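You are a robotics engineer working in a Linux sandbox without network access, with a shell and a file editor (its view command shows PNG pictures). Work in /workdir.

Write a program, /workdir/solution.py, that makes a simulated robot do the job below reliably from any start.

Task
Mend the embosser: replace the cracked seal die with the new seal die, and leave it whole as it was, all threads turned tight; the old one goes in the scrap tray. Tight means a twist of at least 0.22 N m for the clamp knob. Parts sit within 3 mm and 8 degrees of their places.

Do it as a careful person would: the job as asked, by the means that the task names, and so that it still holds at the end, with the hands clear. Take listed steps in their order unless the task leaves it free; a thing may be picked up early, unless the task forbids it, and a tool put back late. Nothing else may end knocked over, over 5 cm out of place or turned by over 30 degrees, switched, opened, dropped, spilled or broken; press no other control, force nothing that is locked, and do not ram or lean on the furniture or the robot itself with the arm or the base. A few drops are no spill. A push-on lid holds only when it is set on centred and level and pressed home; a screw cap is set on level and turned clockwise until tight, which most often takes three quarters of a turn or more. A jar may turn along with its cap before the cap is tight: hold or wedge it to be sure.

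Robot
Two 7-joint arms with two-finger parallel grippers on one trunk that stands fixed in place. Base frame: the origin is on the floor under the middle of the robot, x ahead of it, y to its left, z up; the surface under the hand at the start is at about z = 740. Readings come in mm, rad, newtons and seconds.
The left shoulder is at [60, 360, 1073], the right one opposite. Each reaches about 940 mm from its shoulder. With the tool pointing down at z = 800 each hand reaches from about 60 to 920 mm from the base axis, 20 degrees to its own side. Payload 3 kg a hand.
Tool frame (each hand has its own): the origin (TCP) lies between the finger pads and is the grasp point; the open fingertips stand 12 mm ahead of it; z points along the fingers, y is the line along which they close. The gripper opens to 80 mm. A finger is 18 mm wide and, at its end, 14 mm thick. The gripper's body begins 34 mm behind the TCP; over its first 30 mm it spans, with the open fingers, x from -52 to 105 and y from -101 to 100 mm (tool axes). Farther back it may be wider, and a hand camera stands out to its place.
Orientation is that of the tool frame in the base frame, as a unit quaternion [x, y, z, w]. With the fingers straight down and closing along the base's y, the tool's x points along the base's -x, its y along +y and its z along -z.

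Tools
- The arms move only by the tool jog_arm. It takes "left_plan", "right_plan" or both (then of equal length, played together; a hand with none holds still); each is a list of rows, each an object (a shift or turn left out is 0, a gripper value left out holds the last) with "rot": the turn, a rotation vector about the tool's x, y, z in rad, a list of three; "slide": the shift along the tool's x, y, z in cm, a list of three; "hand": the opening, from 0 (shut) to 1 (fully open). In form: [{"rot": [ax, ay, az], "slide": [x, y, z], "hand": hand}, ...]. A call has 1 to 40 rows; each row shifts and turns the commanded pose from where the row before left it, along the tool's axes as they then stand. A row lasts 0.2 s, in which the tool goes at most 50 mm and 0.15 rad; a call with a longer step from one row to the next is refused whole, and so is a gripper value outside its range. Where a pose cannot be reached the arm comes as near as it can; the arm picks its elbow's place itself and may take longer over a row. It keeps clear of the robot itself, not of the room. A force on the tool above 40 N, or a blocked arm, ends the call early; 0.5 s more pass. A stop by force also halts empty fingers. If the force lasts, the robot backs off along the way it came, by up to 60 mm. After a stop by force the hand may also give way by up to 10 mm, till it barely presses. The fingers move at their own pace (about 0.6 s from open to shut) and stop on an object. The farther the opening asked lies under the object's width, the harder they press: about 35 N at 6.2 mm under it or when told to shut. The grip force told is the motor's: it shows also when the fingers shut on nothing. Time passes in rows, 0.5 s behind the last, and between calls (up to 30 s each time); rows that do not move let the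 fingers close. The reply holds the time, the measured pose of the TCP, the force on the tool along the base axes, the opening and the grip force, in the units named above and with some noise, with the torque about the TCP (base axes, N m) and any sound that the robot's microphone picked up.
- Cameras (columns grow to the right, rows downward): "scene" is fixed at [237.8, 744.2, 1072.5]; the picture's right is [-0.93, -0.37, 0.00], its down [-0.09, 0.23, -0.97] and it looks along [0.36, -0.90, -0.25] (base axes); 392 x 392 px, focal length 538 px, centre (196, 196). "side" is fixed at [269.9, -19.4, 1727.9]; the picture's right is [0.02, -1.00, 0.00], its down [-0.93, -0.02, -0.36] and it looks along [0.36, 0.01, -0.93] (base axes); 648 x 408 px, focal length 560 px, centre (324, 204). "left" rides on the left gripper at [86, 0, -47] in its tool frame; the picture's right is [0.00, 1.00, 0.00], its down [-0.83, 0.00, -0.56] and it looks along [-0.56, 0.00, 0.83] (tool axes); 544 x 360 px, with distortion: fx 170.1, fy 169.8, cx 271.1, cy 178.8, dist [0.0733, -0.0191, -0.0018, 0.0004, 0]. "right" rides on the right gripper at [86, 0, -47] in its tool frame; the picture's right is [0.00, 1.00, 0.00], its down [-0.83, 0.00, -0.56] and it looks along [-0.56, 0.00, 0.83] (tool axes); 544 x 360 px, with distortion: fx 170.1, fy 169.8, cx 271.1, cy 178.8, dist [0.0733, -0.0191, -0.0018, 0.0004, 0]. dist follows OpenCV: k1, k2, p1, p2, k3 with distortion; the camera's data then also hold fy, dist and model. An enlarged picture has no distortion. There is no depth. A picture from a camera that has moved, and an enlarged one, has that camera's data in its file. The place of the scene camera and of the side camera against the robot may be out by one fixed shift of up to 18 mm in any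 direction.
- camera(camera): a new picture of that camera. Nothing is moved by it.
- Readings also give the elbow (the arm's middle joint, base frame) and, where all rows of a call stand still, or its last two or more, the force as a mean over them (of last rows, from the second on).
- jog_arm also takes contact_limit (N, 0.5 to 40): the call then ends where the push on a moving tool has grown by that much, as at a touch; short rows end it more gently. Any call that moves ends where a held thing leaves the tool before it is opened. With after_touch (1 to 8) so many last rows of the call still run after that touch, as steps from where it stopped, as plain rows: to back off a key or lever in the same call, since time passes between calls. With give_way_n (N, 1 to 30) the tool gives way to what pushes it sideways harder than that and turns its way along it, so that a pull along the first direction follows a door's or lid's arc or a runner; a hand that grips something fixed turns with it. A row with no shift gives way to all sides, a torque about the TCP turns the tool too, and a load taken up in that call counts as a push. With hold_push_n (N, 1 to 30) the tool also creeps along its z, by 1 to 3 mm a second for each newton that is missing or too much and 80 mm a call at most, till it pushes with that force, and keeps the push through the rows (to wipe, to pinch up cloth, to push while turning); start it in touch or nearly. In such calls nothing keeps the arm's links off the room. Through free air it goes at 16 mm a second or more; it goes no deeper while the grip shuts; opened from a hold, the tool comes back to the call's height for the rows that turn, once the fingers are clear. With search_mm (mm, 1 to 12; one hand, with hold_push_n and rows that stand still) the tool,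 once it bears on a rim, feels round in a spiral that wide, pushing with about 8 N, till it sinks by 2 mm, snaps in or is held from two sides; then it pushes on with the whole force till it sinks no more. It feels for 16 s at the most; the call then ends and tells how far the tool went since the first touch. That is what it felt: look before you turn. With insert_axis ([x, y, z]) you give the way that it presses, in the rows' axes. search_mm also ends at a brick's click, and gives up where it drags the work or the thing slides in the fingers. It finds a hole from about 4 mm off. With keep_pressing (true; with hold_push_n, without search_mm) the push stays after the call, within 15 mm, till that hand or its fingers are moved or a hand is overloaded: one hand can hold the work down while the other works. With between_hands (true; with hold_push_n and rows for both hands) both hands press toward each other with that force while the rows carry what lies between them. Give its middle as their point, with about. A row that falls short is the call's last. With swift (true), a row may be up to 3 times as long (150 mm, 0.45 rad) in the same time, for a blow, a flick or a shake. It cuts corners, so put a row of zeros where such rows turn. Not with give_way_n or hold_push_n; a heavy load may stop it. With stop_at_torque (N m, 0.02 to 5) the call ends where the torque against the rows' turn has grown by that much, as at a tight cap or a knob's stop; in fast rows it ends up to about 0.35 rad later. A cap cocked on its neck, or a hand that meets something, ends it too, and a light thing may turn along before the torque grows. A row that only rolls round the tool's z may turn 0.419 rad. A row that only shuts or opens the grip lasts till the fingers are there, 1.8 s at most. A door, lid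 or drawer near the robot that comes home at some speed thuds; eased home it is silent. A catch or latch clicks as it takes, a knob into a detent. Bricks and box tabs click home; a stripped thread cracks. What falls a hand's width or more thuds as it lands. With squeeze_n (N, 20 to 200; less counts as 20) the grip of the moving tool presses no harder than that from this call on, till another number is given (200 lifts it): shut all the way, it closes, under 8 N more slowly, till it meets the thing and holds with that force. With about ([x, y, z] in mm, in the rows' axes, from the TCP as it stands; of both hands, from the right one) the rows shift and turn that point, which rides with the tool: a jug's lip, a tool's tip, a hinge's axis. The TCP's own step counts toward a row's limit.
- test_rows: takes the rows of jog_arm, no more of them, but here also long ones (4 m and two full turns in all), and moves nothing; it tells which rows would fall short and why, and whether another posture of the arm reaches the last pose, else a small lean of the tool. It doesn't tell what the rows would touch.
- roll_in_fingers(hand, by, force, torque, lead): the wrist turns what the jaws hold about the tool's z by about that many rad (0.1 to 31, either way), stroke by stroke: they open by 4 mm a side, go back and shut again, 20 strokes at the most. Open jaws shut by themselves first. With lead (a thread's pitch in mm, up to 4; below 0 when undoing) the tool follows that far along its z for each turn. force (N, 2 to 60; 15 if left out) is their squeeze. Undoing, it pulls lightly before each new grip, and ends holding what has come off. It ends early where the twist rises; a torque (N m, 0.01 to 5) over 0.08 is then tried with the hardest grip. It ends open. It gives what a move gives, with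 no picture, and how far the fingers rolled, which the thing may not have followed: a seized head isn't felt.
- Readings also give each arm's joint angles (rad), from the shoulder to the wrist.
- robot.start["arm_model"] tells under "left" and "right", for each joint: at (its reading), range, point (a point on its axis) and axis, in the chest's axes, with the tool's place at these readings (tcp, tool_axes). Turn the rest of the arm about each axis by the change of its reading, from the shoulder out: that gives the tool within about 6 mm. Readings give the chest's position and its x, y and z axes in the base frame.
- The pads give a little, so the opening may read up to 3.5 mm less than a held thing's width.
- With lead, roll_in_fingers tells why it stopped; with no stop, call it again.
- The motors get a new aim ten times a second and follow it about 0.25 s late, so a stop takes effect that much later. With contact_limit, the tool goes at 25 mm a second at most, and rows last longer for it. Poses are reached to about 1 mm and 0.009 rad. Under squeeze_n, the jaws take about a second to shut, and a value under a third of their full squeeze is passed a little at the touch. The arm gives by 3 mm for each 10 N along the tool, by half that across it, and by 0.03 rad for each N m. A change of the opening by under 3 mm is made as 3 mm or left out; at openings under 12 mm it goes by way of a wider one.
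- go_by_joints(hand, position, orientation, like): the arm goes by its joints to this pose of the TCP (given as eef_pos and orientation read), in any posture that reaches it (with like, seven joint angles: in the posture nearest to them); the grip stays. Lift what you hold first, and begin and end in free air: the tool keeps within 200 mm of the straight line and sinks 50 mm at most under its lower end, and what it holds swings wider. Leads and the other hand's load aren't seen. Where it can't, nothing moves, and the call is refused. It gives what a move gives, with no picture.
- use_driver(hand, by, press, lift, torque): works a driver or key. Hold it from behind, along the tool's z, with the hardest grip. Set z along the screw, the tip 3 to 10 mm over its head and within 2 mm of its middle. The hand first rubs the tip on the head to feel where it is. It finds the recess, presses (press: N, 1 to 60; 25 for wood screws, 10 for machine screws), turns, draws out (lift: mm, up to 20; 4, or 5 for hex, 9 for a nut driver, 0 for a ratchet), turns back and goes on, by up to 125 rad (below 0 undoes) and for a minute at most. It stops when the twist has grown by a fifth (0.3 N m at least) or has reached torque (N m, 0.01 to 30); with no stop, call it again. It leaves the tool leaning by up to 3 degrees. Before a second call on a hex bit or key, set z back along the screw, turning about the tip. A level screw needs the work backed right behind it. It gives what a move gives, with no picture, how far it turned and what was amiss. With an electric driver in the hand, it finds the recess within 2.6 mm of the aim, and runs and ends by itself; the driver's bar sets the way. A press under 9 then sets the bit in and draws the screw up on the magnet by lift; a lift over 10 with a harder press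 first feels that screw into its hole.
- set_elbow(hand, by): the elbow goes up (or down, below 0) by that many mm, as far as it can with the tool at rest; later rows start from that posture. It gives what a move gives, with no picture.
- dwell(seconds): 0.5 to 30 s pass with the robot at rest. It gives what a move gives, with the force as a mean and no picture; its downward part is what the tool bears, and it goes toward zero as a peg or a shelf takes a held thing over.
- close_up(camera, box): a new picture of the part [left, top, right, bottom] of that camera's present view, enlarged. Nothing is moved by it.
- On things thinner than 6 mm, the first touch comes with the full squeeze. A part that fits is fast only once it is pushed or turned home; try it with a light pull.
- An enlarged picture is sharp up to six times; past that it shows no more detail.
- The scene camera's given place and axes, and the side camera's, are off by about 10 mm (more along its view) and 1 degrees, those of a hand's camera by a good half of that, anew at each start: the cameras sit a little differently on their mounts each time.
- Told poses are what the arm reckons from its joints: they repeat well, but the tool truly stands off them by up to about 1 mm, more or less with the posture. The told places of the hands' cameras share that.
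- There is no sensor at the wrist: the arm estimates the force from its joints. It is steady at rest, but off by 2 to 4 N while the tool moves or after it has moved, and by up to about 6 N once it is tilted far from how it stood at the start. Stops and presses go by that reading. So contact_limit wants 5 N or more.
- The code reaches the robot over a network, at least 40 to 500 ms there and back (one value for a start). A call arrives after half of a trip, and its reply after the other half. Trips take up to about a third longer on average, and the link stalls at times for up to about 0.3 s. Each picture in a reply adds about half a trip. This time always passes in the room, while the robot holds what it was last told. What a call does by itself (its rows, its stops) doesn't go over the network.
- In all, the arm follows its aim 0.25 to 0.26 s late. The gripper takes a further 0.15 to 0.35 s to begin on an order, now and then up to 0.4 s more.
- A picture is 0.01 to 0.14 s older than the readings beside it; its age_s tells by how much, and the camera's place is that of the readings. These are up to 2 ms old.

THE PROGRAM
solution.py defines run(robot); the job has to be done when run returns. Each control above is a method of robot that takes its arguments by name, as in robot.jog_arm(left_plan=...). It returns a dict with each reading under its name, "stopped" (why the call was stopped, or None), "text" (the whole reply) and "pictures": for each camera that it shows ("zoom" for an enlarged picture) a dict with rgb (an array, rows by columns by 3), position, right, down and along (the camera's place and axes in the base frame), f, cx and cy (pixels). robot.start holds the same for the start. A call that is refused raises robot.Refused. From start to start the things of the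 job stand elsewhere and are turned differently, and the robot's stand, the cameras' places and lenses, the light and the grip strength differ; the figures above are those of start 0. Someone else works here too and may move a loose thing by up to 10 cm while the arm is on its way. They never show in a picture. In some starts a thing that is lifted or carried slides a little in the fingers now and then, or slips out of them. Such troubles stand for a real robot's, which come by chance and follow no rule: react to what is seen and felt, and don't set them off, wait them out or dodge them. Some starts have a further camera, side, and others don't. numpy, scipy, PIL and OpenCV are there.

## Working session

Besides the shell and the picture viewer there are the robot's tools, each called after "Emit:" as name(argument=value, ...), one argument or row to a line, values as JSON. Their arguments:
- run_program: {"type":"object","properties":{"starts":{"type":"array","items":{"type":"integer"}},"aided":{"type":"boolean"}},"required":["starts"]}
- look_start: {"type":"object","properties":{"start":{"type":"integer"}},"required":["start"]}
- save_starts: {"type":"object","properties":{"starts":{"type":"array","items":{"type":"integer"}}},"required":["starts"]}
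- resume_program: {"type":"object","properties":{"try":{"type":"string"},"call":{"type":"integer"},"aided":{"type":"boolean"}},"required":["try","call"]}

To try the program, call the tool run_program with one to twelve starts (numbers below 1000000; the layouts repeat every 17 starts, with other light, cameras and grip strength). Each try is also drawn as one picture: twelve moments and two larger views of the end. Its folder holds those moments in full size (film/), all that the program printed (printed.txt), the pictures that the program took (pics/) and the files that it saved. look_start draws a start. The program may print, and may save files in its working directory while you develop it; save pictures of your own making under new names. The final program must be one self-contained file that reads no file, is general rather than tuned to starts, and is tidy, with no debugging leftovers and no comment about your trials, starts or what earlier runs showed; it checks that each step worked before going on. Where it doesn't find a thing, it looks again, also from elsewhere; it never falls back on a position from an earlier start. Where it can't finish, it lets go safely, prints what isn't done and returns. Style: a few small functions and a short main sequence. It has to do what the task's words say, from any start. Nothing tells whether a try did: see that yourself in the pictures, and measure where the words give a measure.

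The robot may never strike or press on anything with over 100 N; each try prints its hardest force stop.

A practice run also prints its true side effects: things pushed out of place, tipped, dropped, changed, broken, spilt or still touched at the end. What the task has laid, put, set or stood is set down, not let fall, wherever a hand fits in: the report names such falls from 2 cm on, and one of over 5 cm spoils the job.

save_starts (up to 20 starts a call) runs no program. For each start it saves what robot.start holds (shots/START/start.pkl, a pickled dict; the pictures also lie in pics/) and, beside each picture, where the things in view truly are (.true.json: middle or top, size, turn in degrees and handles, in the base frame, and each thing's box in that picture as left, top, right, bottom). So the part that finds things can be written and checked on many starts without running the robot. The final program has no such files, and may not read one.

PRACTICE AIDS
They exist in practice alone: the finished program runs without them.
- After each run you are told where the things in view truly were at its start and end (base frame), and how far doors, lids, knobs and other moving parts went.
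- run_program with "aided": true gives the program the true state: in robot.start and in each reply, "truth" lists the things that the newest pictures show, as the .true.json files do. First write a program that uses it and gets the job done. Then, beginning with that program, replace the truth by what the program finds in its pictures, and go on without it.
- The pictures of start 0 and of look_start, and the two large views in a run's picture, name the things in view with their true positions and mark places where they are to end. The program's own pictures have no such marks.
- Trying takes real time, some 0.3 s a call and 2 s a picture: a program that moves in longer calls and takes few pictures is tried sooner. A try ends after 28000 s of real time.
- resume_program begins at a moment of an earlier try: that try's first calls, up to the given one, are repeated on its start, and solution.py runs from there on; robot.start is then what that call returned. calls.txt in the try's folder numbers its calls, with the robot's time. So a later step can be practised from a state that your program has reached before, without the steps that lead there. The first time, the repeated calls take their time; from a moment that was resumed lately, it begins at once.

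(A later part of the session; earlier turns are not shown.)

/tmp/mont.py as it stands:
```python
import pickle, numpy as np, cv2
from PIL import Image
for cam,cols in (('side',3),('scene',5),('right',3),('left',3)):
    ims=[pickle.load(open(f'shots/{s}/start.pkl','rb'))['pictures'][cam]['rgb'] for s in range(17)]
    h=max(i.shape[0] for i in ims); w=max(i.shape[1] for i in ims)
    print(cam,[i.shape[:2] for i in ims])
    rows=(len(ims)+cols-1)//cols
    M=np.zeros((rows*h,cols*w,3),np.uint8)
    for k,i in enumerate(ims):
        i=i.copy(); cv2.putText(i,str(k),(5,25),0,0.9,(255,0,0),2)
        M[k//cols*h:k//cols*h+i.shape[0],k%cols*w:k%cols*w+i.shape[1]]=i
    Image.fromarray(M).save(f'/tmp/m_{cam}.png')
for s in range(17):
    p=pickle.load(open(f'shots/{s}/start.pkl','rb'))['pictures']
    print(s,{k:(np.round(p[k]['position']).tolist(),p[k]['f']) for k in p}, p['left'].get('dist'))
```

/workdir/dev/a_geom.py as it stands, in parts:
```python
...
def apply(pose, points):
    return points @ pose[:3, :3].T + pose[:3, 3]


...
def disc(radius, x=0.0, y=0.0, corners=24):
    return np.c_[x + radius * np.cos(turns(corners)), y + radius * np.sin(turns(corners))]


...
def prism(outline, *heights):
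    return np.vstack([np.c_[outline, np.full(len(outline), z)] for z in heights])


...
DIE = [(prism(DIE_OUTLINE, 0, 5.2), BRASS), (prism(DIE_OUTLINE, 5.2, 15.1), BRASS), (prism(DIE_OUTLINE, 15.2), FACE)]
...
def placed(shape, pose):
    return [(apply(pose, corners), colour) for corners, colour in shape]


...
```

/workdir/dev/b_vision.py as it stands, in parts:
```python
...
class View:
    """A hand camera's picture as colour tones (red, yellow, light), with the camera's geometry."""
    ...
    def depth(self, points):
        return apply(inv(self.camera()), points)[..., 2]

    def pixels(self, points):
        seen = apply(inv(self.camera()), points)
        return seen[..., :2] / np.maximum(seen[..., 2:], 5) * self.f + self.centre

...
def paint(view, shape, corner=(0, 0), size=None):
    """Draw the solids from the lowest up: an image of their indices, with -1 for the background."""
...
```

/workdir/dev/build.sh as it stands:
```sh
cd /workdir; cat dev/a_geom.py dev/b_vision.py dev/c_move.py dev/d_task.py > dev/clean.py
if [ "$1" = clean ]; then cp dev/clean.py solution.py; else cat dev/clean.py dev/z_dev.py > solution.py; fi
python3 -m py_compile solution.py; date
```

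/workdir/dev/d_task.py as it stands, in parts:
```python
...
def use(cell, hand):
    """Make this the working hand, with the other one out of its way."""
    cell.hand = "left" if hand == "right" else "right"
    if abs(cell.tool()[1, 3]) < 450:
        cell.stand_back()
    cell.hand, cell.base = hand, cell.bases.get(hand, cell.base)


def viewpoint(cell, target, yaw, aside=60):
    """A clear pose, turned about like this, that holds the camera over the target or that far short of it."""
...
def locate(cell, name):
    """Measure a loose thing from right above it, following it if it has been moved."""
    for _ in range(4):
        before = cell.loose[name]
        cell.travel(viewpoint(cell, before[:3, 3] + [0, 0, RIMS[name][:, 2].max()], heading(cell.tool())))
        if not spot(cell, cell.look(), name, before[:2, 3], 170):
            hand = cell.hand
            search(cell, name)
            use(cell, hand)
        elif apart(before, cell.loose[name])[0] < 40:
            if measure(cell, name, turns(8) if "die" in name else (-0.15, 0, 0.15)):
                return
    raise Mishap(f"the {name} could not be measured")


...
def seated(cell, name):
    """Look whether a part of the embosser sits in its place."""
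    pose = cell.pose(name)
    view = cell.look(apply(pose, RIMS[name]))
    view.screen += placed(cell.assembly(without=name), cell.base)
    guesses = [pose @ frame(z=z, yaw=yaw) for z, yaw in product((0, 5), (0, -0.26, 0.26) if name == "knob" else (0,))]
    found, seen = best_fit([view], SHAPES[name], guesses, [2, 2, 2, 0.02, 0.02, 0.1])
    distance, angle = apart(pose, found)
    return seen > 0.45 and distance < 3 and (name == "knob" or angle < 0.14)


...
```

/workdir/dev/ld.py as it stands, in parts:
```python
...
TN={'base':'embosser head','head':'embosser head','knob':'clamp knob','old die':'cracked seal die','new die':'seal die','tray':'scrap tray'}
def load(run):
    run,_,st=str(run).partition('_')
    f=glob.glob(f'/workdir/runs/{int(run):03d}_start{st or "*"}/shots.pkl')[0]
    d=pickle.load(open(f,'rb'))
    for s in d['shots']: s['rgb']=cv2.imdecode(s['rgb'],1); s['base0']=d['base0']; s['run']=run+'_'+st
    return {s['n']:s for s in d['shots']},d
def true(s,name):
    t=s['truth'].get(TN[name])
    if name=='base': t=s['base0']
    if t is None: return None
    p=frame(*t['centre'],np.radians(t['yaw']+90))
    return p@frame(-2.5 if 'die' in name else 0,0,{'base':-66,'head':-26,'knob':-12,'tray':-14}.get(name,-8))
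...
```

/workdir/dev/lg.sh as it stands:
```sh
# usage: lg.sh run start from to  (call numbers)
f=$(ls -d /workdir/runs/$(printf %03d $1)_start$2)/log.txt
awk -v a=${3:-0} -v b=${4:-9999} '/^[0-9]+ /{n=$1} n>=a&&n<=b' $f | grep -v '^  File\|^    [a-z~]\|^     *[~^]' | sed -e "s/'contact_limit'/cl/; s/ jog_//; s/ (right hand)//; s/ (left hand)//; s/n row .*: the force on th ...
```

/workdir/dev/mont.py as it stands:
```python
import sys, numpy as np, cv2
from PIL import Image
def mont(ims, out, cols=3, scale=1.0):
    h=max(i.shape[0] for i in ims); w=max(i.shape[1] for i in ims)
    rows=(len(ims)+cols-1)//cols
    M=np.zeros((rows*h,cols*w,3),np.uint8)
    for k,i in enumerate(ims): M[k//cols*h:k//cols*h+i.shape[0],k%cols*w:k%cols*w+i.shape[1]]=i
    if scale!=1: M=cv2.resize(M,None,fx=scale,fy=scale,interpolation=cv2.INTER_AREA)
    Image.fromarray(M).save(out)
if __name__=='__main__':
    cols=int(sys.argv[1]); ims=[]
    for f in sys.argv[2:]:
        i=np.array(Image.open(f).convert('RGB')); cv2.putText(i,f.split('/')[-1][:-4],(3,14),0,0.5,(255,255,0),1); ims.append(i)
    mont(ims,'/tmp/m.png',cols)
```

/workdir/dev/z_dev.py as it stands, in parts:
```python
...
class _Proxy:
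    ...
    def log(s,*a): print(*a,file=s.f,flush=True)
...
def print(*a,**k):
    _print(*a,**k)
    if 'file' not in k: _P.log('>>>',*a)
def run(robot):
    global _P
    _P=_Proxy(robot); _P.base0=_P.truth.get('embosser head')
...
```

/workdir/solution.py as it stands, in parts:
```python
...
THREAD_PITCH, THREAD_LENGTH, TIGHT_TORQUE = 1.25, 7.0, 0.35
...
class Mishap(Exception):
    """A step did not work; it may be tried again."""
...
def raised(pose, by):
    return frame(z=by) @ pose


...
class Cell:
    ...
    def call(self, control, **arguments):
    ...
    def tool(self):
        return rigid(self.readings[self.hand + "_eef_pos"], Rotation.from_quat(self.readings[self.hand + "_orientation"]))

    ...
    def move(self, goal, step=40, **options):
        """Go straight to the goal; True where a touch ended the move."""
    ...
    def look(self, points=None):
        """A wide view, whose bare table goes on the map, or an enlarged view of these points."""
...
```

```bash
cd /workdir && python3 - <<'E'
def sub(p,*pairs):
    s=open(p).read()
    for a,b in pairs:
        assert s.count(a)==1,(p,a,s.count(a)); s=s.replace(a,b)
    open(p,'w').write(s)
sub('dev/d_task.py',
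('''    for _ in range(4):
        reply = cell.call("roll_in_fingers", hand=cell.hand, by=31, lead=THREAD_PITCH, force=15, torque=TIGHT_TORQUE)
        if "rose to the torque" in (reply["stopped"] or ""):
            return
    raise Mishap("the knob did not get tight")
''','''    drawn_in = 0.0
    for _ in range(4):
        reply = cell.call("roll_in_fingers", hand=cell.hand, by=31, lead=THREAD_PITCH, force=15, torque=TIGHT_TORQUE)
        drawn_in += reply["fingers rolled"] / (2 * np.pi) * THREAD_PITCH
        if "rose to the torque" in (reply["stopped"] or ""):
            if drawn_in < THREAD_LENGTH - 1.5:
                raise Mishap("the knob jammed before it was down")
            return
    raise Mishap("the knob did not get tight")
'''),
('''    return seen > 0.45 and distance < 3 and (name == "knob" or angle < 0.14)''','''    return seen > 0.45 and (distance < 5 if name == "knob" else distance < 3 and angle < 0.14)'''),
('''    cell.hand, cell.base = hand, cell.bases.get(hand, cell.base)
''','''    cell.hand, cell.base = hand, cell.bases.get(hand, cell.base)
    if abs(cell.readings[hand + "_joint angles"][2]) > 0.9:
        cell.call("set_elbow", hand=hand, by=300)
'''))
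sub('dev/z_dev.py',("    if 'file' not in k: _P.log('>>>',*a)\n","    if 'file' not in k: _P.log('>>>',*a)\n    if 'slipped' in str(a) and globals().get('_STOP'): _C.move(raised(_C.tool(),80)); _C.look(); raise SystemError('stop at slip')\n"))
E
bash dev/build.sh; echo "_STOP=True" >> solution.py
```

```text
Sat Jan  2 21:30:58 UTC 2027
```

Emit:
run_program(
  starts=[17,18,19,20,21,22,23,24,25,26,27,28],
  aided=true,
)

```text
start 17: the program ran to its end; ended at 564 s after 146 calls; force stops 0; side effects: none; picture: runs/022_start17/film.png
truly, at the start (base frame, mm): seal die middle [587.0, -179.0, 748.0], turned 122.0 degrees; embosser head middle [630.0, -50.0, 806.0], turned -90.0 degrees; clamp knob middle [670.0, -50.0, 842.0], turned -90.0 degrees; cracked seal die middle [592.0, -50.0, 768.0], turned -90.0 degrees; scrap tray top [625.0, 230.0, 744.0], turned -90.0 degrees; scrap tray middle [625.0, 230.0, 754.0], turned -90.0 degrees; embosser plunger middle [590.0, -50.0, 815.0], slid to -0.0 (shut 0.0, open 4.0)
truly, at the end (base frame, mm): seal die middle [592.0, -50.0, 768.0], turned -90.0 degrees; embosser head middle [630.0, -50.0, 806.0], turned -90.0 degrees; clamp knob middle [670.0, -50.0, 842.0], turned -34.0 degrees; cracked seal die middle [623.0, 229.0, 752.0], turned 121.0 degrees; scrap tray top [625.0, 230.0, 744.0], turned -90.0 degrees; scrap tray middle [625.0, 230.0, 754.0], turned -90.0 degrees
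truly, parts that move: embosser plunger slides from 0 (shut) to 4 (open) mm: -0 at the start, -0 to -0 on the way, -0 at the end
The embosser is mended.

start 18: the program ran to its end; ended at 567 s after 147 calls; force stops 0; side effects: none; picture: runs/022_start18/film.png
truly, at the start (base frame, mm): seal die middle [793.0, -17.0, 748.0], turned 139.0 degrees; embosser head middle [680.0, -50.0, 806.0], turned -90.0 degrees; clamp knob middle [720.0, -50.0, 842.0], turned -90.0 degrees; cracked seal die middle [642.0, -50.0, 768.0], turned -90.0 degrees; scrap tray top [675.0, 230.0, 744.0], turned -90.0 degrees; scrap tray middle [675.0, 230.0, 754.0], turned -90.0 degrees; embosser plunger middle [640.0, -50.0, 815.0], slid to -0.0 (shut 0.0, open 4.0)
truly, at the end (base frame, mm): seal die middle [643.0, -50.0, 768.0], turned -90.0 degrees; embosser head middle [680.0, -50.0, 806.0], turned -90.0 degrees; clamp knob middle [720.0, -50.0, 842.0], turned 125.0 degrees; cracked seal die middle [678.0, 229.0, 752.0], turned -121.0 degrees; scrap tray top [675.0, 230.0, 744.0], turned -90.0 degrees; scrap tray middle [675.0, 230.0, 754.0], turned -90.0 degrees
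truly, parts that move: embosser plunger slides from 0 (shut) to 4 (open) mm: -0 at the start, -0 to -0 on the way, -0 at the end
The embosser is mended.

start 19: the program ran to its end; ended at 565 s after 147 calls; force stops 0; side effects: none; picture: runs/022_start19/film.png
truly, at the start (base frame, mm): seal die middle [666.0, 124.0, 748.0], turned 116.0 degrees; embosser head middle [730.0, 0.0, 806.0], turned -90.0 degrees; clamp knob middle [770.0, 0.0, 842.0], turned -90.0 degrees; cracked seal die middle [692.0, 0.0, 768.0], turned -90.0 degrees; scrap tray top [725.0, 280.0, 744.0], turned -90.0 degrees; embosser plunger middle [690.0, 0.0, 815.0], slid to -0.0 (shut 0.0, open 4.0); scrap tray middle [725.0, 280.0, 754.0], turned -90.0 degrees
truly, at the end (base frame, mm): seal die middle [692.0, 0.0, 768.0], turned -91.0 degrees; embosser head middle [730.0, 0.0, 806.0], turned -90.0 degrees; clamp knob middle [770.0, 0.0, 842.0], turned -170.0 degrees; cracked seal die middle [727.0, 279.0, 752.0], turned -121.0 degrees; scrap tray top [725.0, 280.0, 744.0], turned -90.0 degrees; scrap tray middle [725.0, 280.0, 754.0], turned -90.0 degrees
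truly, parts that move: embosser plunger slides from 0 (shut) to 4 (open) mm: -0 at the start, -0 to -0 on the way, -0 at the end
The embosser is mended.

start 20: the program ran to its end; ended at 586 s after 143 calls; force stops 0; side effects: none; picture: runs/022_start20/film.png
truly, at the start (base frame, mm): seal die middle [613.0, 100.0, 748.0], turned -98.0 degrees; embosser head middle [680.0, 0.0, 806.0], turned -90.0 degrees; clamp knob middle [720.0, 0.0, 842.0], turned -90.0 degrees; cracked seal die middle [642.0, 0.0, 768.0], turned -90.0 degrees; scrap tray top [675.0, 280.0, 744.0], turned -90.0 degrees; embosser plunger middle [640.0, 0.0, 815.0], slid to -0.0 (shut 0.0, open 4.0); scrap tray middle [675.0, 280.0, 754.0], turned -90.0 degrees; leaflet middle [907.0, -1.0, 873.0], turned -97.0 degrees
truly, at the end (base frame, mm): seal die middle [643.0, -1.0, 768.0], turned -91.0 degrees; embosser head middle [680.0, 0.0, 806.0], turned -90.0 degrees; clamp knob middle [720.0, 0.0, 842.0], turned -53.0 degrees; cracked seal die middle [678.0, 279.0, 752.0], turned -121.0 degrees; scrap tray top [675.0, 280.0, 744.0], turned -90.0 degrees; scrap tray middle [675.0, 280.0, 754.0], turned -90.0 degrees
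truly, parts that move: embosser plunger slides from 0 (shut) to 4 (open) mm: -0 at the start, -0 to -0 on the way, -0 at the end
The embosser is mended.

start 21: the program ran to its end; ended at 541 s after 133 calls; force stops 0; side effects: none; picture: runs/022_start21/film.png
truly, at the start (base frame, mm): seal die middle [690.0, -242.0, 748.0], turned 44.0 degrees; embosser head middle [630.0, -150.0, 806.0], turned -90.0 degrees; clamp knob middle [670.0, -150.0, 842.0], turned -90.0 degrees; cracked seal die middle [592.0, -150.0, 768.0], turned -90.0 degrees; scrap tray top [625.0, 130.0, 744.0], turned -90.0 degrees; embosser plunger middle [590.0, -150.0, 815.0], slid to -0.0 (shut 0.0, open 4.0); scrap tray middle [625.0, 130.0, 754.0], turned -90.0 degrees
truly, at the end (base frame, mm): seal die middle [593.0, -150.0, 768.0], turned -89.0 degrees; embosser head middle [630.0, -150.0, 806.0], turned -90.0 degrees; clamp knob middle [670.0, -150.0, 842.0], turned 79.0 degrees; cracked seal die middle [623.0, 132.0, 752.0], turned 59.0 degrees; scrap tray top [625.0, 130.0, 744.0], turned -90.0 degrees; embosser plunger middle [590.0, -150.0, 815.0], slid to -0.0 (shut 0.0, open 4.0); scrap tray middle [625.0, 130.0, 754.0], turned -90.0 degrees
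truly, parts that move: embosser plunger slides from 0 (shut) to 4 (open) mm: -0 at the start, -0 to -0 on the way, -0 at the end
The embosser is mended.

start 22: the program ran to its end; ended at 546 s after 147 calls; force stops 0; side effects: none; picture: runs/022_start22/film.png
truly, at the start (base frame, mm): seal die middle [669.0, 90.0, 748.0], turned -71.0 degrees; embosser head middle [680.0, -50.0, 806.0], turned -90.0 degrees; clamp knob middle [720.0, -50.0, 842.0], turned -90.0 degrees; cracked seal die middle [642.0, -50.0, 768.0], turned -90.0 degrees; scrap tray top [675.0, 230.0, 744.0], turned -90.0 degrees; embosser plunger middle [640.0, -50.0, 815.0], slid to -0.0 (shut 0.0, open 4.0); scrap tray middle [675.0, 230.0, 754.0], turned -90.0 degrees
truly, at the end (base frame, mm): seal die middle [643.0, -51.0, 768.0], turned -91.0 degrees; embosser head middle [680.0, -50.0, 806.0], turned -90.0 degrees; clamp knob middle [720.0, -50.0, 842.0], turned -75.0 degrees; cracked seal die middle [677.0, 230.0, 752.0], turned -61.0 degrees; scrap tray top [675.0, 230.0, 744.0], turned -90.0 degrees; scrap tray middle [675.0, 230.0, 754.0], turned -90.0 degrees
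truly, parts that move: embosser plunger slides from 0 (shut) to 4 (open) mm: -0 at the start, -0 to -0 on the way, -0 at the end
The embosser is mended.

start 23: the program ran to its end; ended at 589 s after 144 calls; force stops 0; side effects: none; picture: runs/022_start23/film.png
truly, at the start (base frame, mm): seal die middle [713.0, -168.0, 748.0], turned -12.0 degrees; embosser head middle [730.0, -50.0, 806.0], turned -90.0 degrees; clamp knob middle [770.0, -50.0, 842.0], turned -90.0 degrees; cracked seal die middle [692.0, -50.0, 768.0], turned -90.0 degrees; scrap tray top [725.0, 230.0, 744.0], turned -90.0 degrees; scrap tray middle [725.0, 230.0, 754.0], turned -90.0 degrees; embosser plunger middle [690.0, -50.0, 815.0], slid to -0.0 (shut 0.0, open 4.0)
truly, at the end (base frame, mm): seal die middle [693.0, -50.0, 768.0], turned -89.0 degrees; embosser head middle [730.0, -50.0, 806.0], turned -90.0 degrees; clamp knob middle [770.0, -50.0, 842.0], turned -79.0 degrees; cracked seal die middle [723.0, 228.0, 752.0], turned 120.0 degrees; scrap tray top [725.0, 230.0, 744.0], turned -90.0 degrees; scrap tray middle [725.0, 230.0, 754.0], turned -90.0 degrees
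truly, parts that move: embosser plunger slides from 0 (shut) to 4 (open) mm: -0 at the start, -0 to -0 on the way, -0 at the end
The embosser is mended.

start 24: the program crashed; ended at 444 s after 138 calls; force stops 0; side effects: none; picture: runs/022_start24/film.png
truly, at the start (base frame, mm): seal die middle [766.0, -253.0, 748.0], turned 53.0 degrees; embosser head middle [730.0, -50.0, 806.0], turned -90.0 degrees; clamp knob middle [770.0, -50.0, 842.0], turned -90.0 degrees; cracked seal die middle [692.0, -50.0, 768.0], turned -90.0 degrees; scrap tray top [725.0, 230.0, 744.0], turned -90.0 degrees; embosser plunger middle [690.0, -50.0, 815.0], slid to -0.0 (shut 0.0, open 4.0); scrap tray middle [725.0, 230.0, 754.0], turned -90.0 degrees
truly, at the end (base frame, mm): seal die middle [692.0, -51.0, 768.0], turned -89.0 degrees; embosser head middle [730.0, -50.0, 806.0], turned -90.0 degrees; clamp knob middle [619.0, 74.0, 752.0], turned -90.0 degrees; cracked seal die middle [729.0, 228.0, 752.0], turned -121.0 degrees; scrap tray top [725.0, 230.0, 744.0], turned -90.0 degrees; embosser plunger middle [690.0, -50.0, 814.0], slid to -0.0 (shut 0.0, open 4.0); scrap tray middle [725.0, 230.0, 754.0], turned -90.0 degrees; leaflet middle [995.0, -147.0, 873.0], turned -104.0 degrees
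truly, parts that move: embosser plunger slides from 0 (shut) to 4 (open) mm: -0 at the start, -0 to -0 on the way, -0 at the end
6)
    ~~~~~~~~~^^^^^^^^^^^^^^^^^^^^^^^^^^^^^^
  File "solution.py", line 445, in move
    if "force" in (self.jog(rows[first:first + 40], **options)["stopped"] or ""):
                   ~~~~~~~~^^^^^^^^^^^^^^^^^^^^^^^^^^^^^^^^^^^
  File "solution.py", line 410, in jog
    return self.call("jog_arm", **{self.hand + "_plan": rows}, **options)
           ~~~~~~~~~^^^^^^^^^^^^^^^^^^^^^^^^^^^^^^^^^^^^^^^^^^^^^^^^^^^^^
  File "solution.py", line 406, in call
    raise Mishap(f"the {name} slipped out of the fingers")
<run_path>.Mishap: the knob slipped out of the fingers

During handling of the above exception, another exception occurred:

Traceback (most recent call last):
  File "solution.py", line 928, in run
    try: _run(_P)
         ~~~~^^^^
  File "solution.py", line 849, in run
    bring(cell, *steps[0])
    ~~~~~^^^^^^^^^^^^^^^^^
  File "solution.py", line 823, in bring
    print("Trying again:", mishap)
    ~~~~~^^^^^^^^^^^^^^^^^^^^^^^^^
  File "solution.py", line 923, in print
    if 'file' not in k: _P.log('>>>',*a)
                        ~~~~~~^^^^^^^^^^
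  File "solution.py", line 866, in log
    def log(s,*a): print(*a,file=s.f,flush=True)
                   ~~~~~^^^^^^^^^^^^^^^^^^^^^^^^
  File "solution.py", line 924, in print
    if 'slipped' in str(a) and globals().get('_STOP'): _C.move(raised(_C.tool(),80)); _C.look(); raise SystemError('stop at slip')
                                                                                                 ^^^^^^^^^^^^^^^^^^^^^^^^^^^^^^^^^
SystemError: stop at slip

During handling of the above exception, another exception occurred:

Traceback (most recent call last):
  File "solution.py", line 929, in run
    except Exception: _P.log(_tb.format_exc()); _print(_tb.format_exc()[-600:])
                      ~~~~~~^^^^^^^^^^^^^^^^^^
  File "solution.py", line 866, in log
    def log(s,*a): print(*a,file=s.f,flush=True)
                   ~~~~~^^^^^^^^^^^^^^^^^^^^^^^^
  File "solution.py", line 924, in print
    if 'slipped' in str(a) and globals().get('_STOP'): _C.move(raised(_C.tool(),80)); _C.look(); raise SystemError('stop at slip')
                                                                                                 ^^^^^^^^^^^^^^^^^^^^^^^^^^^^^^^^^
SystemError: stop at slip

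start 25: the program ran to its end; ended at 597 s after 153 calls; force stops 0; side effects: none; picture: runs/022_start25/film.png
truly, at the start (base frame, mm): seal die middle [588.0, -165.0, 748.0], turned -10.0 degrees; embosser head middle [580.0, -50.0, 806.0], turned -90.0 degrees; clamp knob middle [620.0, -50.0, 842.0], turned -90.0 degrees; cracked seal die middle [542.0, -50.0, 768.0], turned -90.0 degrees; scrap tray top [575.0, 230.0, 744.0], turned -90.0 degrees; embosser plunger middle [540.0, -50.0, 815.0], slid to -0.0 (shut 0.0, open 4.0); scrap tray middle [575.0, 230.0, 754.0], turned -90.0 degrees; leaflet middle [840.0, -51.0, 873.0], turned -94.0 degrees
truly, at the end (base frame, mm): seal die middle [542.0, -51.0, 768.0], turned -90.0 degrees; embosser head middle [580.0, -50.0, 806.0], turned -90.0 degrees; clamp knob middle [620.0, -50.0, 842.0], turned 33.0 degrees; cracked seal die middle [578.0, 232.0, 752.0], turned -59.0 degrees; scrap tray top [575.0, 230.0, 744.0], turned -90.0 degrees; scrap tray middle [575.0, 230.0, 754.0], turned -90.0 degrees
truly, parts that move: embosser plunger slides from 0 (shut) to 4 (open) mm: -0 at the start, -0 to -0 on the way, -0 at the end
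Trying again: the knob has been moved
The embosser is mended.

start 26: the program crashed; ended at 247 s after 45 calls; force stops 0; side effects: none; picture: runs/022_start26/film.png
truly, at the start (base frame, mm): seal die middle [704.0, -256.0, 748.0], turned 119.0 degrees; embosser head middle [730.0, -100.0, 806.0], turned -90.0 degrees; clamp knob middle [770.0, -100.0, 842.0], turned -90.0 degrees; cracked seal die middle [692.0, -100.0, 768.0], turned -90.0 degrees; scrap tray top [725.0, 180.0, 744.0], turned -90.0 degrees; embosser plunger middle [690.0, -100.0, 815.0], slid to -0.0 (shut 0.0, open 4.0); scrap tray middle [725.0, 180.0, 754.0], turned -90.0 degrees
truly, at the end (base frame, mm): seal die middle [704.0, -256.0, 748.0], turned 119.0 degrees; embosser head middle [510.0, -102.0, 766.0], turned -94.0 degrees; clamp knob middle [591.0, 20.0, 752.0], turned 89.0 degrees; cracked seal die middle [692.0, -100.0, 768.0], turned -90.0 degrees; scrap tray top [725.0, 180.0, 744.0], turned -90.0 degrees; embosser plunger middle [470.0, -99.0, 775.0], slid to -0.0 (shut 0.0, open 4.0); scrap tray middle [725.0, 180.0, 754.0], turned -90.0 degrees
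truly, parts that move: embosser plunger slides from 0 (shut) to 4 (open) mm: -0 at the start, -0 to -0 on the way, -0 at the end
)
    ~~~~~~~~~^^^^^^^^^^^^^^^^^^^^^^^^^^^^^^^
  File "solution.py", line 445, in move
    if "force" in (self.jog(rows[first:first + 40], **options)["stopped"] or ""):
                   ~~~~~~~~^^^^^^^^^^^^^^^^^^^^^^^^^^^^^^^^^^^
  File "solution.py", line 410, in jog
    return self.call("jog_arm", **{self.hand + "_plan": rows}, **options)
           ~~~~~~~~~^^^^^^^^^^^^^^^^^^^^^^^^^^^^^^^^^^^^^^^^^^^^^^^^^^^^^
  File "solution.py", line 406, in call
    raise Mishap(f"the {name} slipped out of the fingers")
<run_path>.Mishap: the head slipped out of the fingers

During handling of the above exception, another exception occurred:

Traceback (most recent call last):
  File "solution.py", line 928, in run
    try: _run(_P)
         ~~~~^^^^
  File "solution.py", line 849, in run
    bring(cell, *steps[0])
    ~~~~~^^^^^^^^^^^^^^^^^
  File "solution.py", line 823, in bring
    print("Trying again:", mishap)
    ~~~~~^^^^^^^^^^^^^^^^^^^^^^^^^
  File "solution.py", line 923, in print
    if 'file' not in k: _P.log('>>>',*a)
                        ~~~~~~^^^^^^^^^^
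  File "solution.py", line 866, in log
    def log(s,*a): print(*a,file=s.f,flush=True)
                   ~~~~~^^^^^^^^^^^^^^^^^^^^^^^^
  File "solution.py", line 924, in print
    if 'slipped' in str(a) and globals().get('_STOP'): _C.move(raised(_C.tool(),80)); _C.look(); raise SystemError('stop at slip')
                                                                                                 ^^^^^^^^^^^^^^^^^^^^^^^^^^^^^^^^^
SystemError: stop at slip

During handling of the above exception, another exception occurred:

Traceback (most recent call last):
  File "solution.py", line 929, in run
    except Exception: _P.log(_tb.format_exc()); _print(_tb.format_exc()[-600:])
                      ~~~~~~^^^^^^^^^^^^^^^^^^
  File "solution.py", line 866, in log
    def log(s,*a): print(*a,file=s.f,flush=True)
                   ~~~~~^^^^^^^^^^^^^^^^^^^^^^^^
  File "solution.py", line 924, in print
    if 'slipped' in str(a) and globals().get('_STOP'): _C.move(raised(_C.tool(),80)); _C.look(); raise SystemError('stop at slip')
                                                                                                 ^^^^^^^^^^^^^^^^^^^^^^^^^^^^^^^^^
SystemError: stop at slip

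start 27: the program crashed; ended at 369 s after 116 calls; force stops 0; side effects: none; picture: runs/022_start27/film.png
truly, at the start (base frame, mm): seal die middle [600.0, -131.0, 748.0], turned 179.0 degrees; embosser head middle [730.0, -150.0, 806.0], turned -90.0 degrees; clamp knob middle [770.0, -150.0, 842.0], turned -90.0 degrees; cracked seal die middle [692.0, -150.0, 768.0], turned -90.0 degrees; scrap tray top [725.0, 130.0, 744.0], turned -90.0 degrees; scrap tray middle [725.0, 130.0, 754.0], turned -90.0 degrees; embosser plunger middle [690.0, -150.0, 815.0], slid to -0.0 (shut 0.0, open 4.0)
truly, at the end (base frame, mm): seal die middle [599.0, -131.0, 748.0], turned 176.0 degrees; embosser head middle [470.0, -40.0, 766.0], turned -90.0 degrees; clamp knob middle [620.0, -10.0, 752.0], turned 90.0 degrees; cracked seal die middle [723.0, 128.0, 752.0], turned 121.0 degrees; scrap tray top [725.0, 130.0, 744.0], turned -90.0 degrees; embosser plunger middle [430.0, -39.0, 775.0], slid to -0.0 (shut 0.0, open 4.0); scrap tray middle [725.0, 130.0, 754.0], turned -90.0 degrees; leaflet middle [988.0, -50.0, 873.0], turned -85.0 degrees
truly, parts that move: embosser plunger slides from 0 (shut) to 4 (open) mm: -0 at the start, -0 to -0 on the way, -0 at the end
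    ~~~~~~~~~^^^^^^^^^^^^^^^^^^^^^^^^^^^^^^
  File "solution.py", line 445, in move
    if "force" in (self.jog(rows[first:first + 40], **options)["stopped"] or ""):
                   ~~~~~~~~^^^^^^^^^^^^^^^^^^^^^^^^^^^^^^^^^^^
  File "solution.py", line 410, in jog
    return self.call("jog_arm", **{self.hand + "_plan": rows}, **options)
           ~~~~~~~~~^^^^^^^^^^^^^^^^^^^^^^^^^^^^^^^^^^^^^^^^^^^^^^^^^^^^^
  File "solution.py", line 406, in call
    raise Mishap(f"the {name} slipped out of the fingers")
<run_path>.Mishap: the new die slipped out of the fingers

During handling of the above exception, another exception occurred:

Traceback (most recent call last):
  File "solution.py", line 928, in run
    try: _run(_P)
         ~~~~^^^^
  File "solution.py", line 849, in run
    bring(cell, *steps[0])
    ~~~~~^^^^^^^^^^^^^^^^^
  File "solution.py", line 823, in bring
    print("Trying again:", mishap)
    ~~~~~^^^^^^^^^^^^^^^^^^^^^^^^^
  File "solution.py", line 923, in print
    if 'file' not in k: _P.log('>>>',*a)
                        ~~~~~~^^^^^^^^^^
  File "solution.py", line 866, in log
    def log(s,*a): print(*a,file=s.f,flush=True)
                   ~~~~~^^^^^^^^^^^^^^^^^^^^^^^^
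  File "solution.py", line 924, in print
    if 'slipped' in str(a) and globals().get('_STOP'): _C.move(raised(_C.tool(),80)); _C.look(); raise SystemError('stop at slip')
                                                                                                 ^^^^^^^^^^^^^^^^^^^^^^^^^^^^^^^^^
SystemError: stop at slip

During handling of the above exception, another exception occurred:

Traceback (most recent call last):
  File "solution.py", line 929, in run
    except Exception: _P.log(_tb.format_exc()); _print(_tb.format_exc()[-600:])
                      ~~~~~~^^^^^^^^^^^^^^^^^^
  File "solution.py", line 866, in log
    def log(s,*a): print(*a,file=s.f,flush=True)
                   ~~~~~^^^^^^^^^^^^^^^^^^^^^^^^
  File "solution.py", line 924, in print
    if 'slipped' in str(a) and globals().get('_STOP'): _C.move(raised(_C.tool(),80)); _C.look(); raise SystemError('stop at slip')
                                                                                                 ^^^^^^^^^^^^^^^^^^^^^^^^^^^^^^^^^
SystemError: stop at slip

start 28: the program ran to its end; ended at 118 s after 66 calls; force stops 0; side effects: none; picture: runs/022_start28/film.png
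truly, at the start (base frame, mm): seal die middle [751.0, 44.0, 748.0], turned -135.0 degrees; embosser head middle [730.0, -100.0, 806.0], turned -90.0 degrees; clamp knob middle [770.0, -100.0, 842.0], turned -90.0 degrees; cracked seal die middle [692.0, -100.0, 768.0], turned -90.0 degrees; scrap tray top [725.0, 180.0, 744.0], turned -90.0 degrees; scrap tray middle [725.0, 180.0, 754.0], turned -90.0 degrees; embosser plunger middle [690.0, -100.0, 815.0], slid to -0.0 (shut 0.0, open 4.0)
truly, at the end (base frame, mm): seal die middle [751.0, 44.0, 748.0], turned -135.0 degrees; embosser head middle [730.0, -100.0, 806.0], turned -90.0 degrees; clamp knob middle [770.0, -100.0, 842.0], turned -90.0 degrees; cracked seal die middle [692.0, -100.0, 768.0], turned -90.0 degrees; scrap tray top [725.0, 180.0, 744.0], turned -90.0 degrees; scrap tray middle [725.0, 180.0, 754.0], turned -90.0 degrees
truly, parts that move: embosser plunger slides from 0 (shut) to 4 (open) mm: -0 at the start, -0 to -0 on the way, -0 at the end
Trying again: the embosser's outline does not fit the pictures
Trying again: the embosser's outline does not fit the pictures
Trying again: the embosser's outline does not fit the pictures
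Trying again: the embosser's outline does not fit the pictures
Trying again: the embosser's outline does not fit the pictures
Trying again: the embosser's outline does not fit the pictures
Stopped: the knob could not be brought to the table. Not done: knob to the table, head to the table, old die to the tray, new die to the embosser, head to the embosser, knob to the embosser
```

```bash
cd /workdir && bash dev/lg.sh 22 28 0 20 200; for s in 24 26 27; do grep -B3 -m1 "slipped" runs/022_start$s/log.txt | cut -c1-250; done; python3 dev/ld.py 22_28 1 2 $(grep close_up runs/022_start28/log.txt | head -4 | cut -d' ' -f1)
```

```text
1 camera left < survey run
 spot base True [0.88] base at [734.5 -70.8 740. ] ypr [0. 0. 0.] ERR [ 4.5 29.2 0. ] 0.0 tilt 0 0.5s
 spot new die True [0.93] new die at [753.9 68. 740. ] ypr [180. 0. 0.] ERR [ 4.7 22.3 0. ] -135.0 tilt 0 0.0s
 spot tray True [0.9] tray at [722.2 194.7 740. ] ypr [0. 0. 0.] ERR [-2.8 14.7 0. ] 0.0 tilt 0 0.1s
2 camera right < survey run
 route knob table -> table right grasp yaw 22 tilt 0 goal [560. -70. 740.] -0 0.1s
3 t2 l 1 [610.3 299.9 1031.7] yaw -0 F [0.0 0.1 0.0] Mz 0.01 op 79.9 0.0 q 0.1 0.1 0.1 0.1 
4 t4 l 6 [559.2 500.1 980.1] yaw 0 F [0.5 -1.7 1.7] Mz 0.06 op 79.9 0.1 q -0.1 0.0 -0.1 -0.3 
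5 t6 r 9 [765.4 -117.7 900.2] yaw -57 F [-0.8 -1.1 1.0] Mz 0.13 op 79.9 0.1 q 0.3 0.8 0.0 1.3 
6 close_up right < calibrate g
7 t9 r 8 [730.5 -71.3 900.2] yaw 0 F [0.3 -2.2 -0.4] Mz 0.05 op 79.9 0.0 q 0.3 0.8 0.2 0.5 
8 close_up right < calibrate g
9 t12 r 11 [738.4 -45.0 899.8] yaw 80 F [-0.8 -2.4 0.0] Mz 0.12 op 79.9 0.1 q 0.2 0.9 0.4 -0.8 
10 close_up right < calibrate g
11 t16 r 11 [767.8 -78.9 899.4] yaw 166 F [0.8 -0.5 -0.2] Mz 0.09 op 79.9 0.2 q -0.0 1.0 0.6 -2.3 
12 close_up right < calibrate g
>>> Trying again: the embosser's outline does not fit the pictures
13 t17 r 1 [767.9 -78.9 899.5] yaw 166 F [0.5 -1.1 0.6] Mz 0.1 op 79.9 0.1 q -0.0 1.0 0.6 -2.3 
14 t19 r 4 [767.8 -78.9 940.1] yaw 166 F [0.4 -0.8 -0.6] Mz 0.01 op 79.9 0.1 q -0.0 0.9 0.6 -2.3 
 route knob table -> table right grasp yaw 22 tilt 0 goal [560. -70. 740.] -0 0.1s
15 t25 r 28 [765.0 -117.6 900.9] yaw -57 F [-0.4 -0.9 -0.5] Mz 0.14 op 79.9 0.0 q 0.3 0.8 0.0 1.3 
16 close_up right < calibrate g
17 t28 r 8 [730.2 -72.4 899.9] yaw 0 F [-0.8 -2.8 -0.3] Mz 0.13 op 79.9 0.0 q 0.3 0.8 0.2 0.5 
18 close_up right < calibrate g
19 t31 r 10 [739.0 -44.7 899.6] yaw 80 F [-0.8 -2.0 0.1] Mz 0.13 op 79.9 0.1 q 0.1 0.9 0.4 -0.8 
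20 close_up right < calibrate g
132 jog_ t436 r 6 {'contact_limit': 7} [621.3, 79.0, 758.4] yaw 157 F [1.6, 0.6, 2.3] Mz 0.04 op 47.0 0.1 q 0.3 1.0 0.5 -1.8  
133 jog_ t438 r 1  [621.3, 79.0, 758.6] yaw 157 F [1.7, 0.5, 2.2] Mz 0.04 op 34.8 34.7 q 0.3 1.0 0.5 -1.8  
134 jog_ t439 r 4  [621.9, 79.0, 779.4] yaw 157 F [-0.7, 0.1, 0.4] Mz -0.09 op 24.8 0.0 q 0.2 1.0 0.5 -1.8 stopped in row 4 (right hand): the held thing left the tool 
>>> Trying again: the knob slipped out of the fingers
39 jog_ t239 r 1  [737.2, -101.0, 910.1] yaw 179 F [-0.8, 0.5, -4.5] Mz 0.01 op 28.2 33.5 q -0.0 0.8 0.5 -2.5  
40 jog_ t242 r 10  [506.9, -101.5, 909.2] yaw 179 F [-0.5, 0.3, -3.9] Mz 0.1 op 28.2 33.8 q -0.2 0.2 0.7 -2.4  
41 jog_ t244 r 5  [507.0, -100.1, 827.8] yaw 180 F [-1.8, 0.6, 0.0] Mz 0.08 op 0.0 26.7 q -0.1 0.4 0.6 -2.3 stopped in row 4 (right hand): the held thing left the tool 
>>> Trying again: the head slipped out of the fingers
110 jog_ t362 r 6 {'contact_limit': 7} [599.7, -128.5, 758.3] yaw -45 F [-0.2, -2.1, -1.0] Mz 0.05 op 51.9 0.0 q 0.6 0.7 -0.2 1.0  
111 jog_ t364 r 1  [599.7, -128.5, 758.3] yaw -45 F [-0.4, -2.0, -1.2] Mz 0.06 op 41.2 35.0 q 0.6 0.7 -0.2 1.0  
112 jog_ t365 r 4  [599.7, -127.9, 779.5] yaw -45 F [0.0, -1.2, -0.1] Mz -0.06 op 31.4 0.1 q 0.6 0.6 -0.2 1.0 stopped in row 4 (right hand): the held thing left the tool 
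>>> Trying again: the new die slipped out of the fingers
```

View /tmp/m.png

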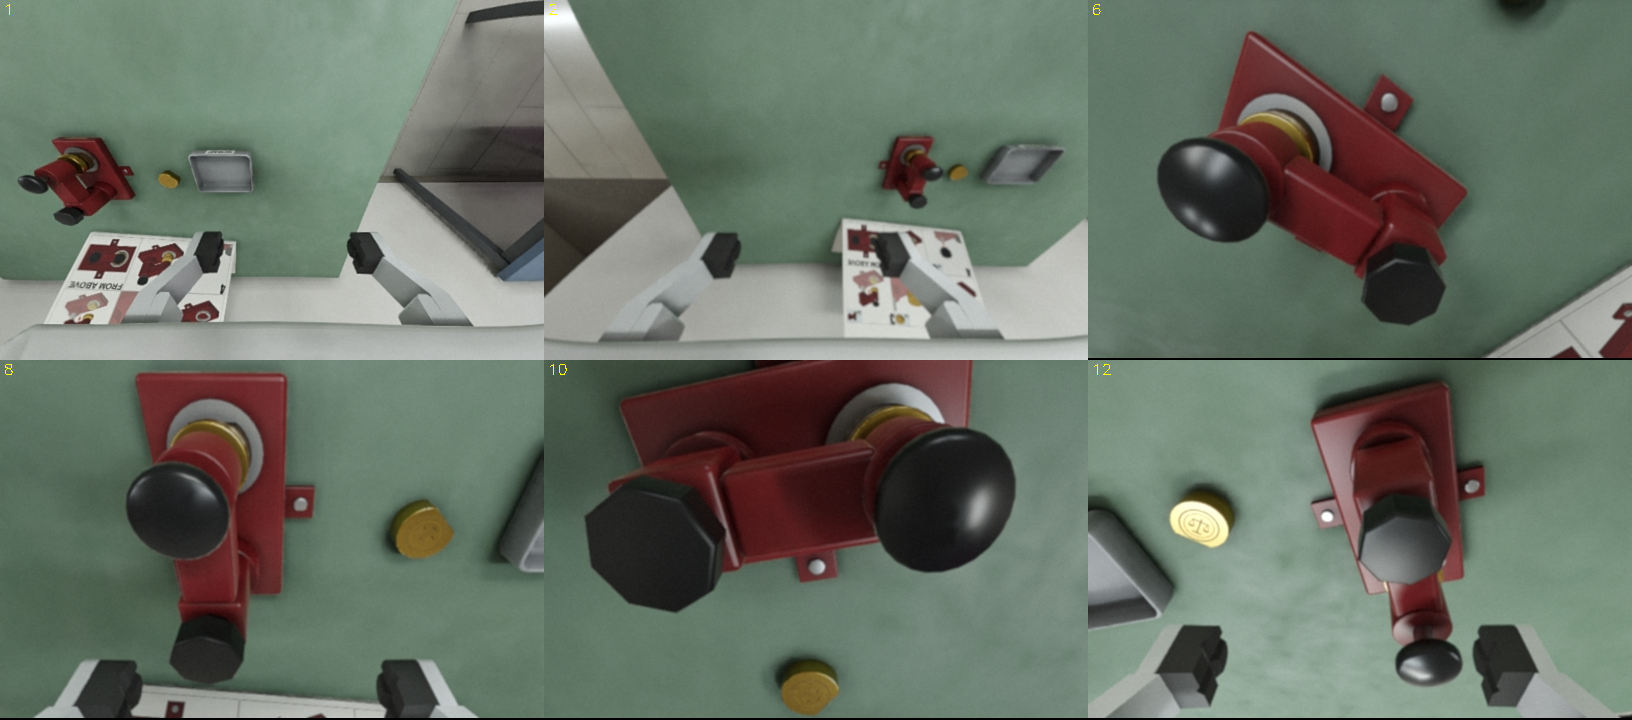

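```bash
cd /workdir/dev && cat > t_tone.py <<'E'
from ld import *
import os
rows={'old die':[], 'new die':[]}; ring={'old die':[], 'new die':[]}
for d in sorted(glob.glob('/workdir/runs/02[012]_start*/shots.pkl')):
    run=d.split('/')[-2]; run=str(int(run[:3]))+'_'+run.split('start')[1]
    S,_=load(run); tab={}
    for s in S.values():
        v=View(s,s['mount'])
        if 'dist' in s:
            g=v.tones[1]-v.tones[0]; t=(g>.15)&(g<.55)&(v.tones[0]<.03); tab[s['hand']]=np.median(v.tones[:,t],axis=1); continue
        for n in rows:
            t=s['truth'].get(TN[n])
            if not t or t['n']!=s['n'] or 'calibrate' in s['stack'] or (n in s['fitted'] and 'head' in s['fitted']): continue
            p=true(s,n)
            def smp(r):
                px=v.pixels(apply(p,prism(disc(r,corners=60),15.2)))
                if (px<0).any() or (px>v.size-1).any(): return None
                return np.array([map_coordinates(x,px.T[::-1],order=1) for x in v.tones])
            a=smp(6.)
            if a is None or smp(20) is None or v.depth(p[:3,3])>200: continue
            rows[n].append((*(np.median(np.c_[a,smp(12.)],1)-tab[s['hand']]),))
            ring[n].append([np.median(smp(r)[2])-np.median(a[2]) for r in np.arange(8,20,.5)])
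np.set_printoptions(precision=2,suppress=True,linewidth=200)
for n in rows:
    r=np.array(rows[n]); print(n,len(r)); print(np.percentile(r,[0,2,10,50,90,98,100],axis=0).T); print(np.median(ring[n],0))
E
python3 t_tone.py
```

```text
old die 89
[[ 0.34  0.35  0.42  0.44  0.47  0.49  0.5 ]
 [ 0.19  0.24  0.27  0.34  0.39  0.41  0.43]
 [-0.96 -0.93 -0.83 -0.7  -0.54 -0.25 -0.07]]
[ 0.04  0.04  0.05  0.04  0.03  0.02  0.02  0.03  0.04  0.04  0.03  0.   -0.   -0.01  0.01  0.03  0.03  0.02  0.03  0.02  0.01 -0.   -0.02 -0.03]
new die 99
[[ 0.1   0.16  0.3   0.35  0.39  0.42  0.43]
 [-0.02  0.04  0.37  0.62  0.69  0.71  0.73]
 [-0.59 -0.47 -0.3  -0.08  0.11  0.55  0.74]]
[ 0.02  0.03  0.04  0.03  0.02 -0.   -0.01  0.01  0.03  0.03  0.03 -0.01 -0.05 -0.05 -0.    0.03  0.04  0.04  0.04  0.04  0.04  0.04  0.04  0.04]
```

```bash
cd /workdir/dev && cat > t_tone.py <<'E'
from ld import *
rows={'old die':[], 'new die':[]}
for d in sorted(glob.glob('/workdir/runs/02[012]_start*/shots.pkl')):
    run=d.split('/')[-2]; run=str(int(run[:3]))+'_'+run.split('start')[1]
    S,_=load(run)
    for s in S.values():
        if 'dist' not in s or not np.any(s['mount']): continue
        v=View(s,s['mount'])
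        g=v.tones[1]-v.tones[0]; t=(g>.15)&(g<.55)&(v.tones[0]<.03); r,y,l=v.tones-np.median(v.tones[:,t],axis=1)[:,None,None]
        for n in rows:
            t=s['truth'].get(TN[n])
            if not t or t['n']!=s['n'] or (n in s['fitted'] and 'head' in s['fitted']) or (s['held'] and s['held'][0]==n): continue
            p=true(s,n); m=cv2.erode(np.uint8(paint(v,placed(DIE,p))>=0),np.ones((3,3)))>0
            if m.sum()<150 or v.pixels(p[:3,3])[1]>230: continue
            b=m&(y>.22)
            if b.sum()<20: rows[n].append((0,0,0,0,0)); continue
            rows[n].append((b.sum()/m.sum(),np.median((y-r)[b]),np.mean((y-r)[b]>0.05),np.mean((y>.15)[m]),np.median(l[b])))
np.set_printoptions(precision=2,suppress=True,linewidth=200)
for n in rows:
    r=np.array(rows[n]); print(n,len(r)); print(np.percentile(r,[0,2,5,10,50,90,98,100],axis=0).T)
E
python3 t_tone.py
```

```text
old die 115
[[ 0.    0.04  0.29  0.31  0.76  0.88  0.93  0.97]
 [-0.18 -0.17 -0.16 -0.15 -0.14 -0.09 -0.02  0.  ]
 [ 0.    0.    0.    0.    0.    0.    0.    0.04]
 [ 0.    0.06  0.37  0.44  0.84  0.94  0.97  1.  ]
 [-1.38 -1.32 -1.28 -1.23 -0.62 -0.42 -0.06  0.  ]]
new die 88
[[ 0.    0.53  0.83  0.86  0.99  1.    1.    1.  ]
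 [ 0.    0.13  0.2   0.21  0.28  0.29  0.39  0.59]
 [ 0.    0.78  0.89  0.9   1.    1.    1.    1.  ]
 [ 0.    0.59  0.86  0.88  1.    1.    1.    1.  ]
 [-0.83 -0.63 -0.43 -0.34 -0.15 -0.02  0.09  0.18]]
```

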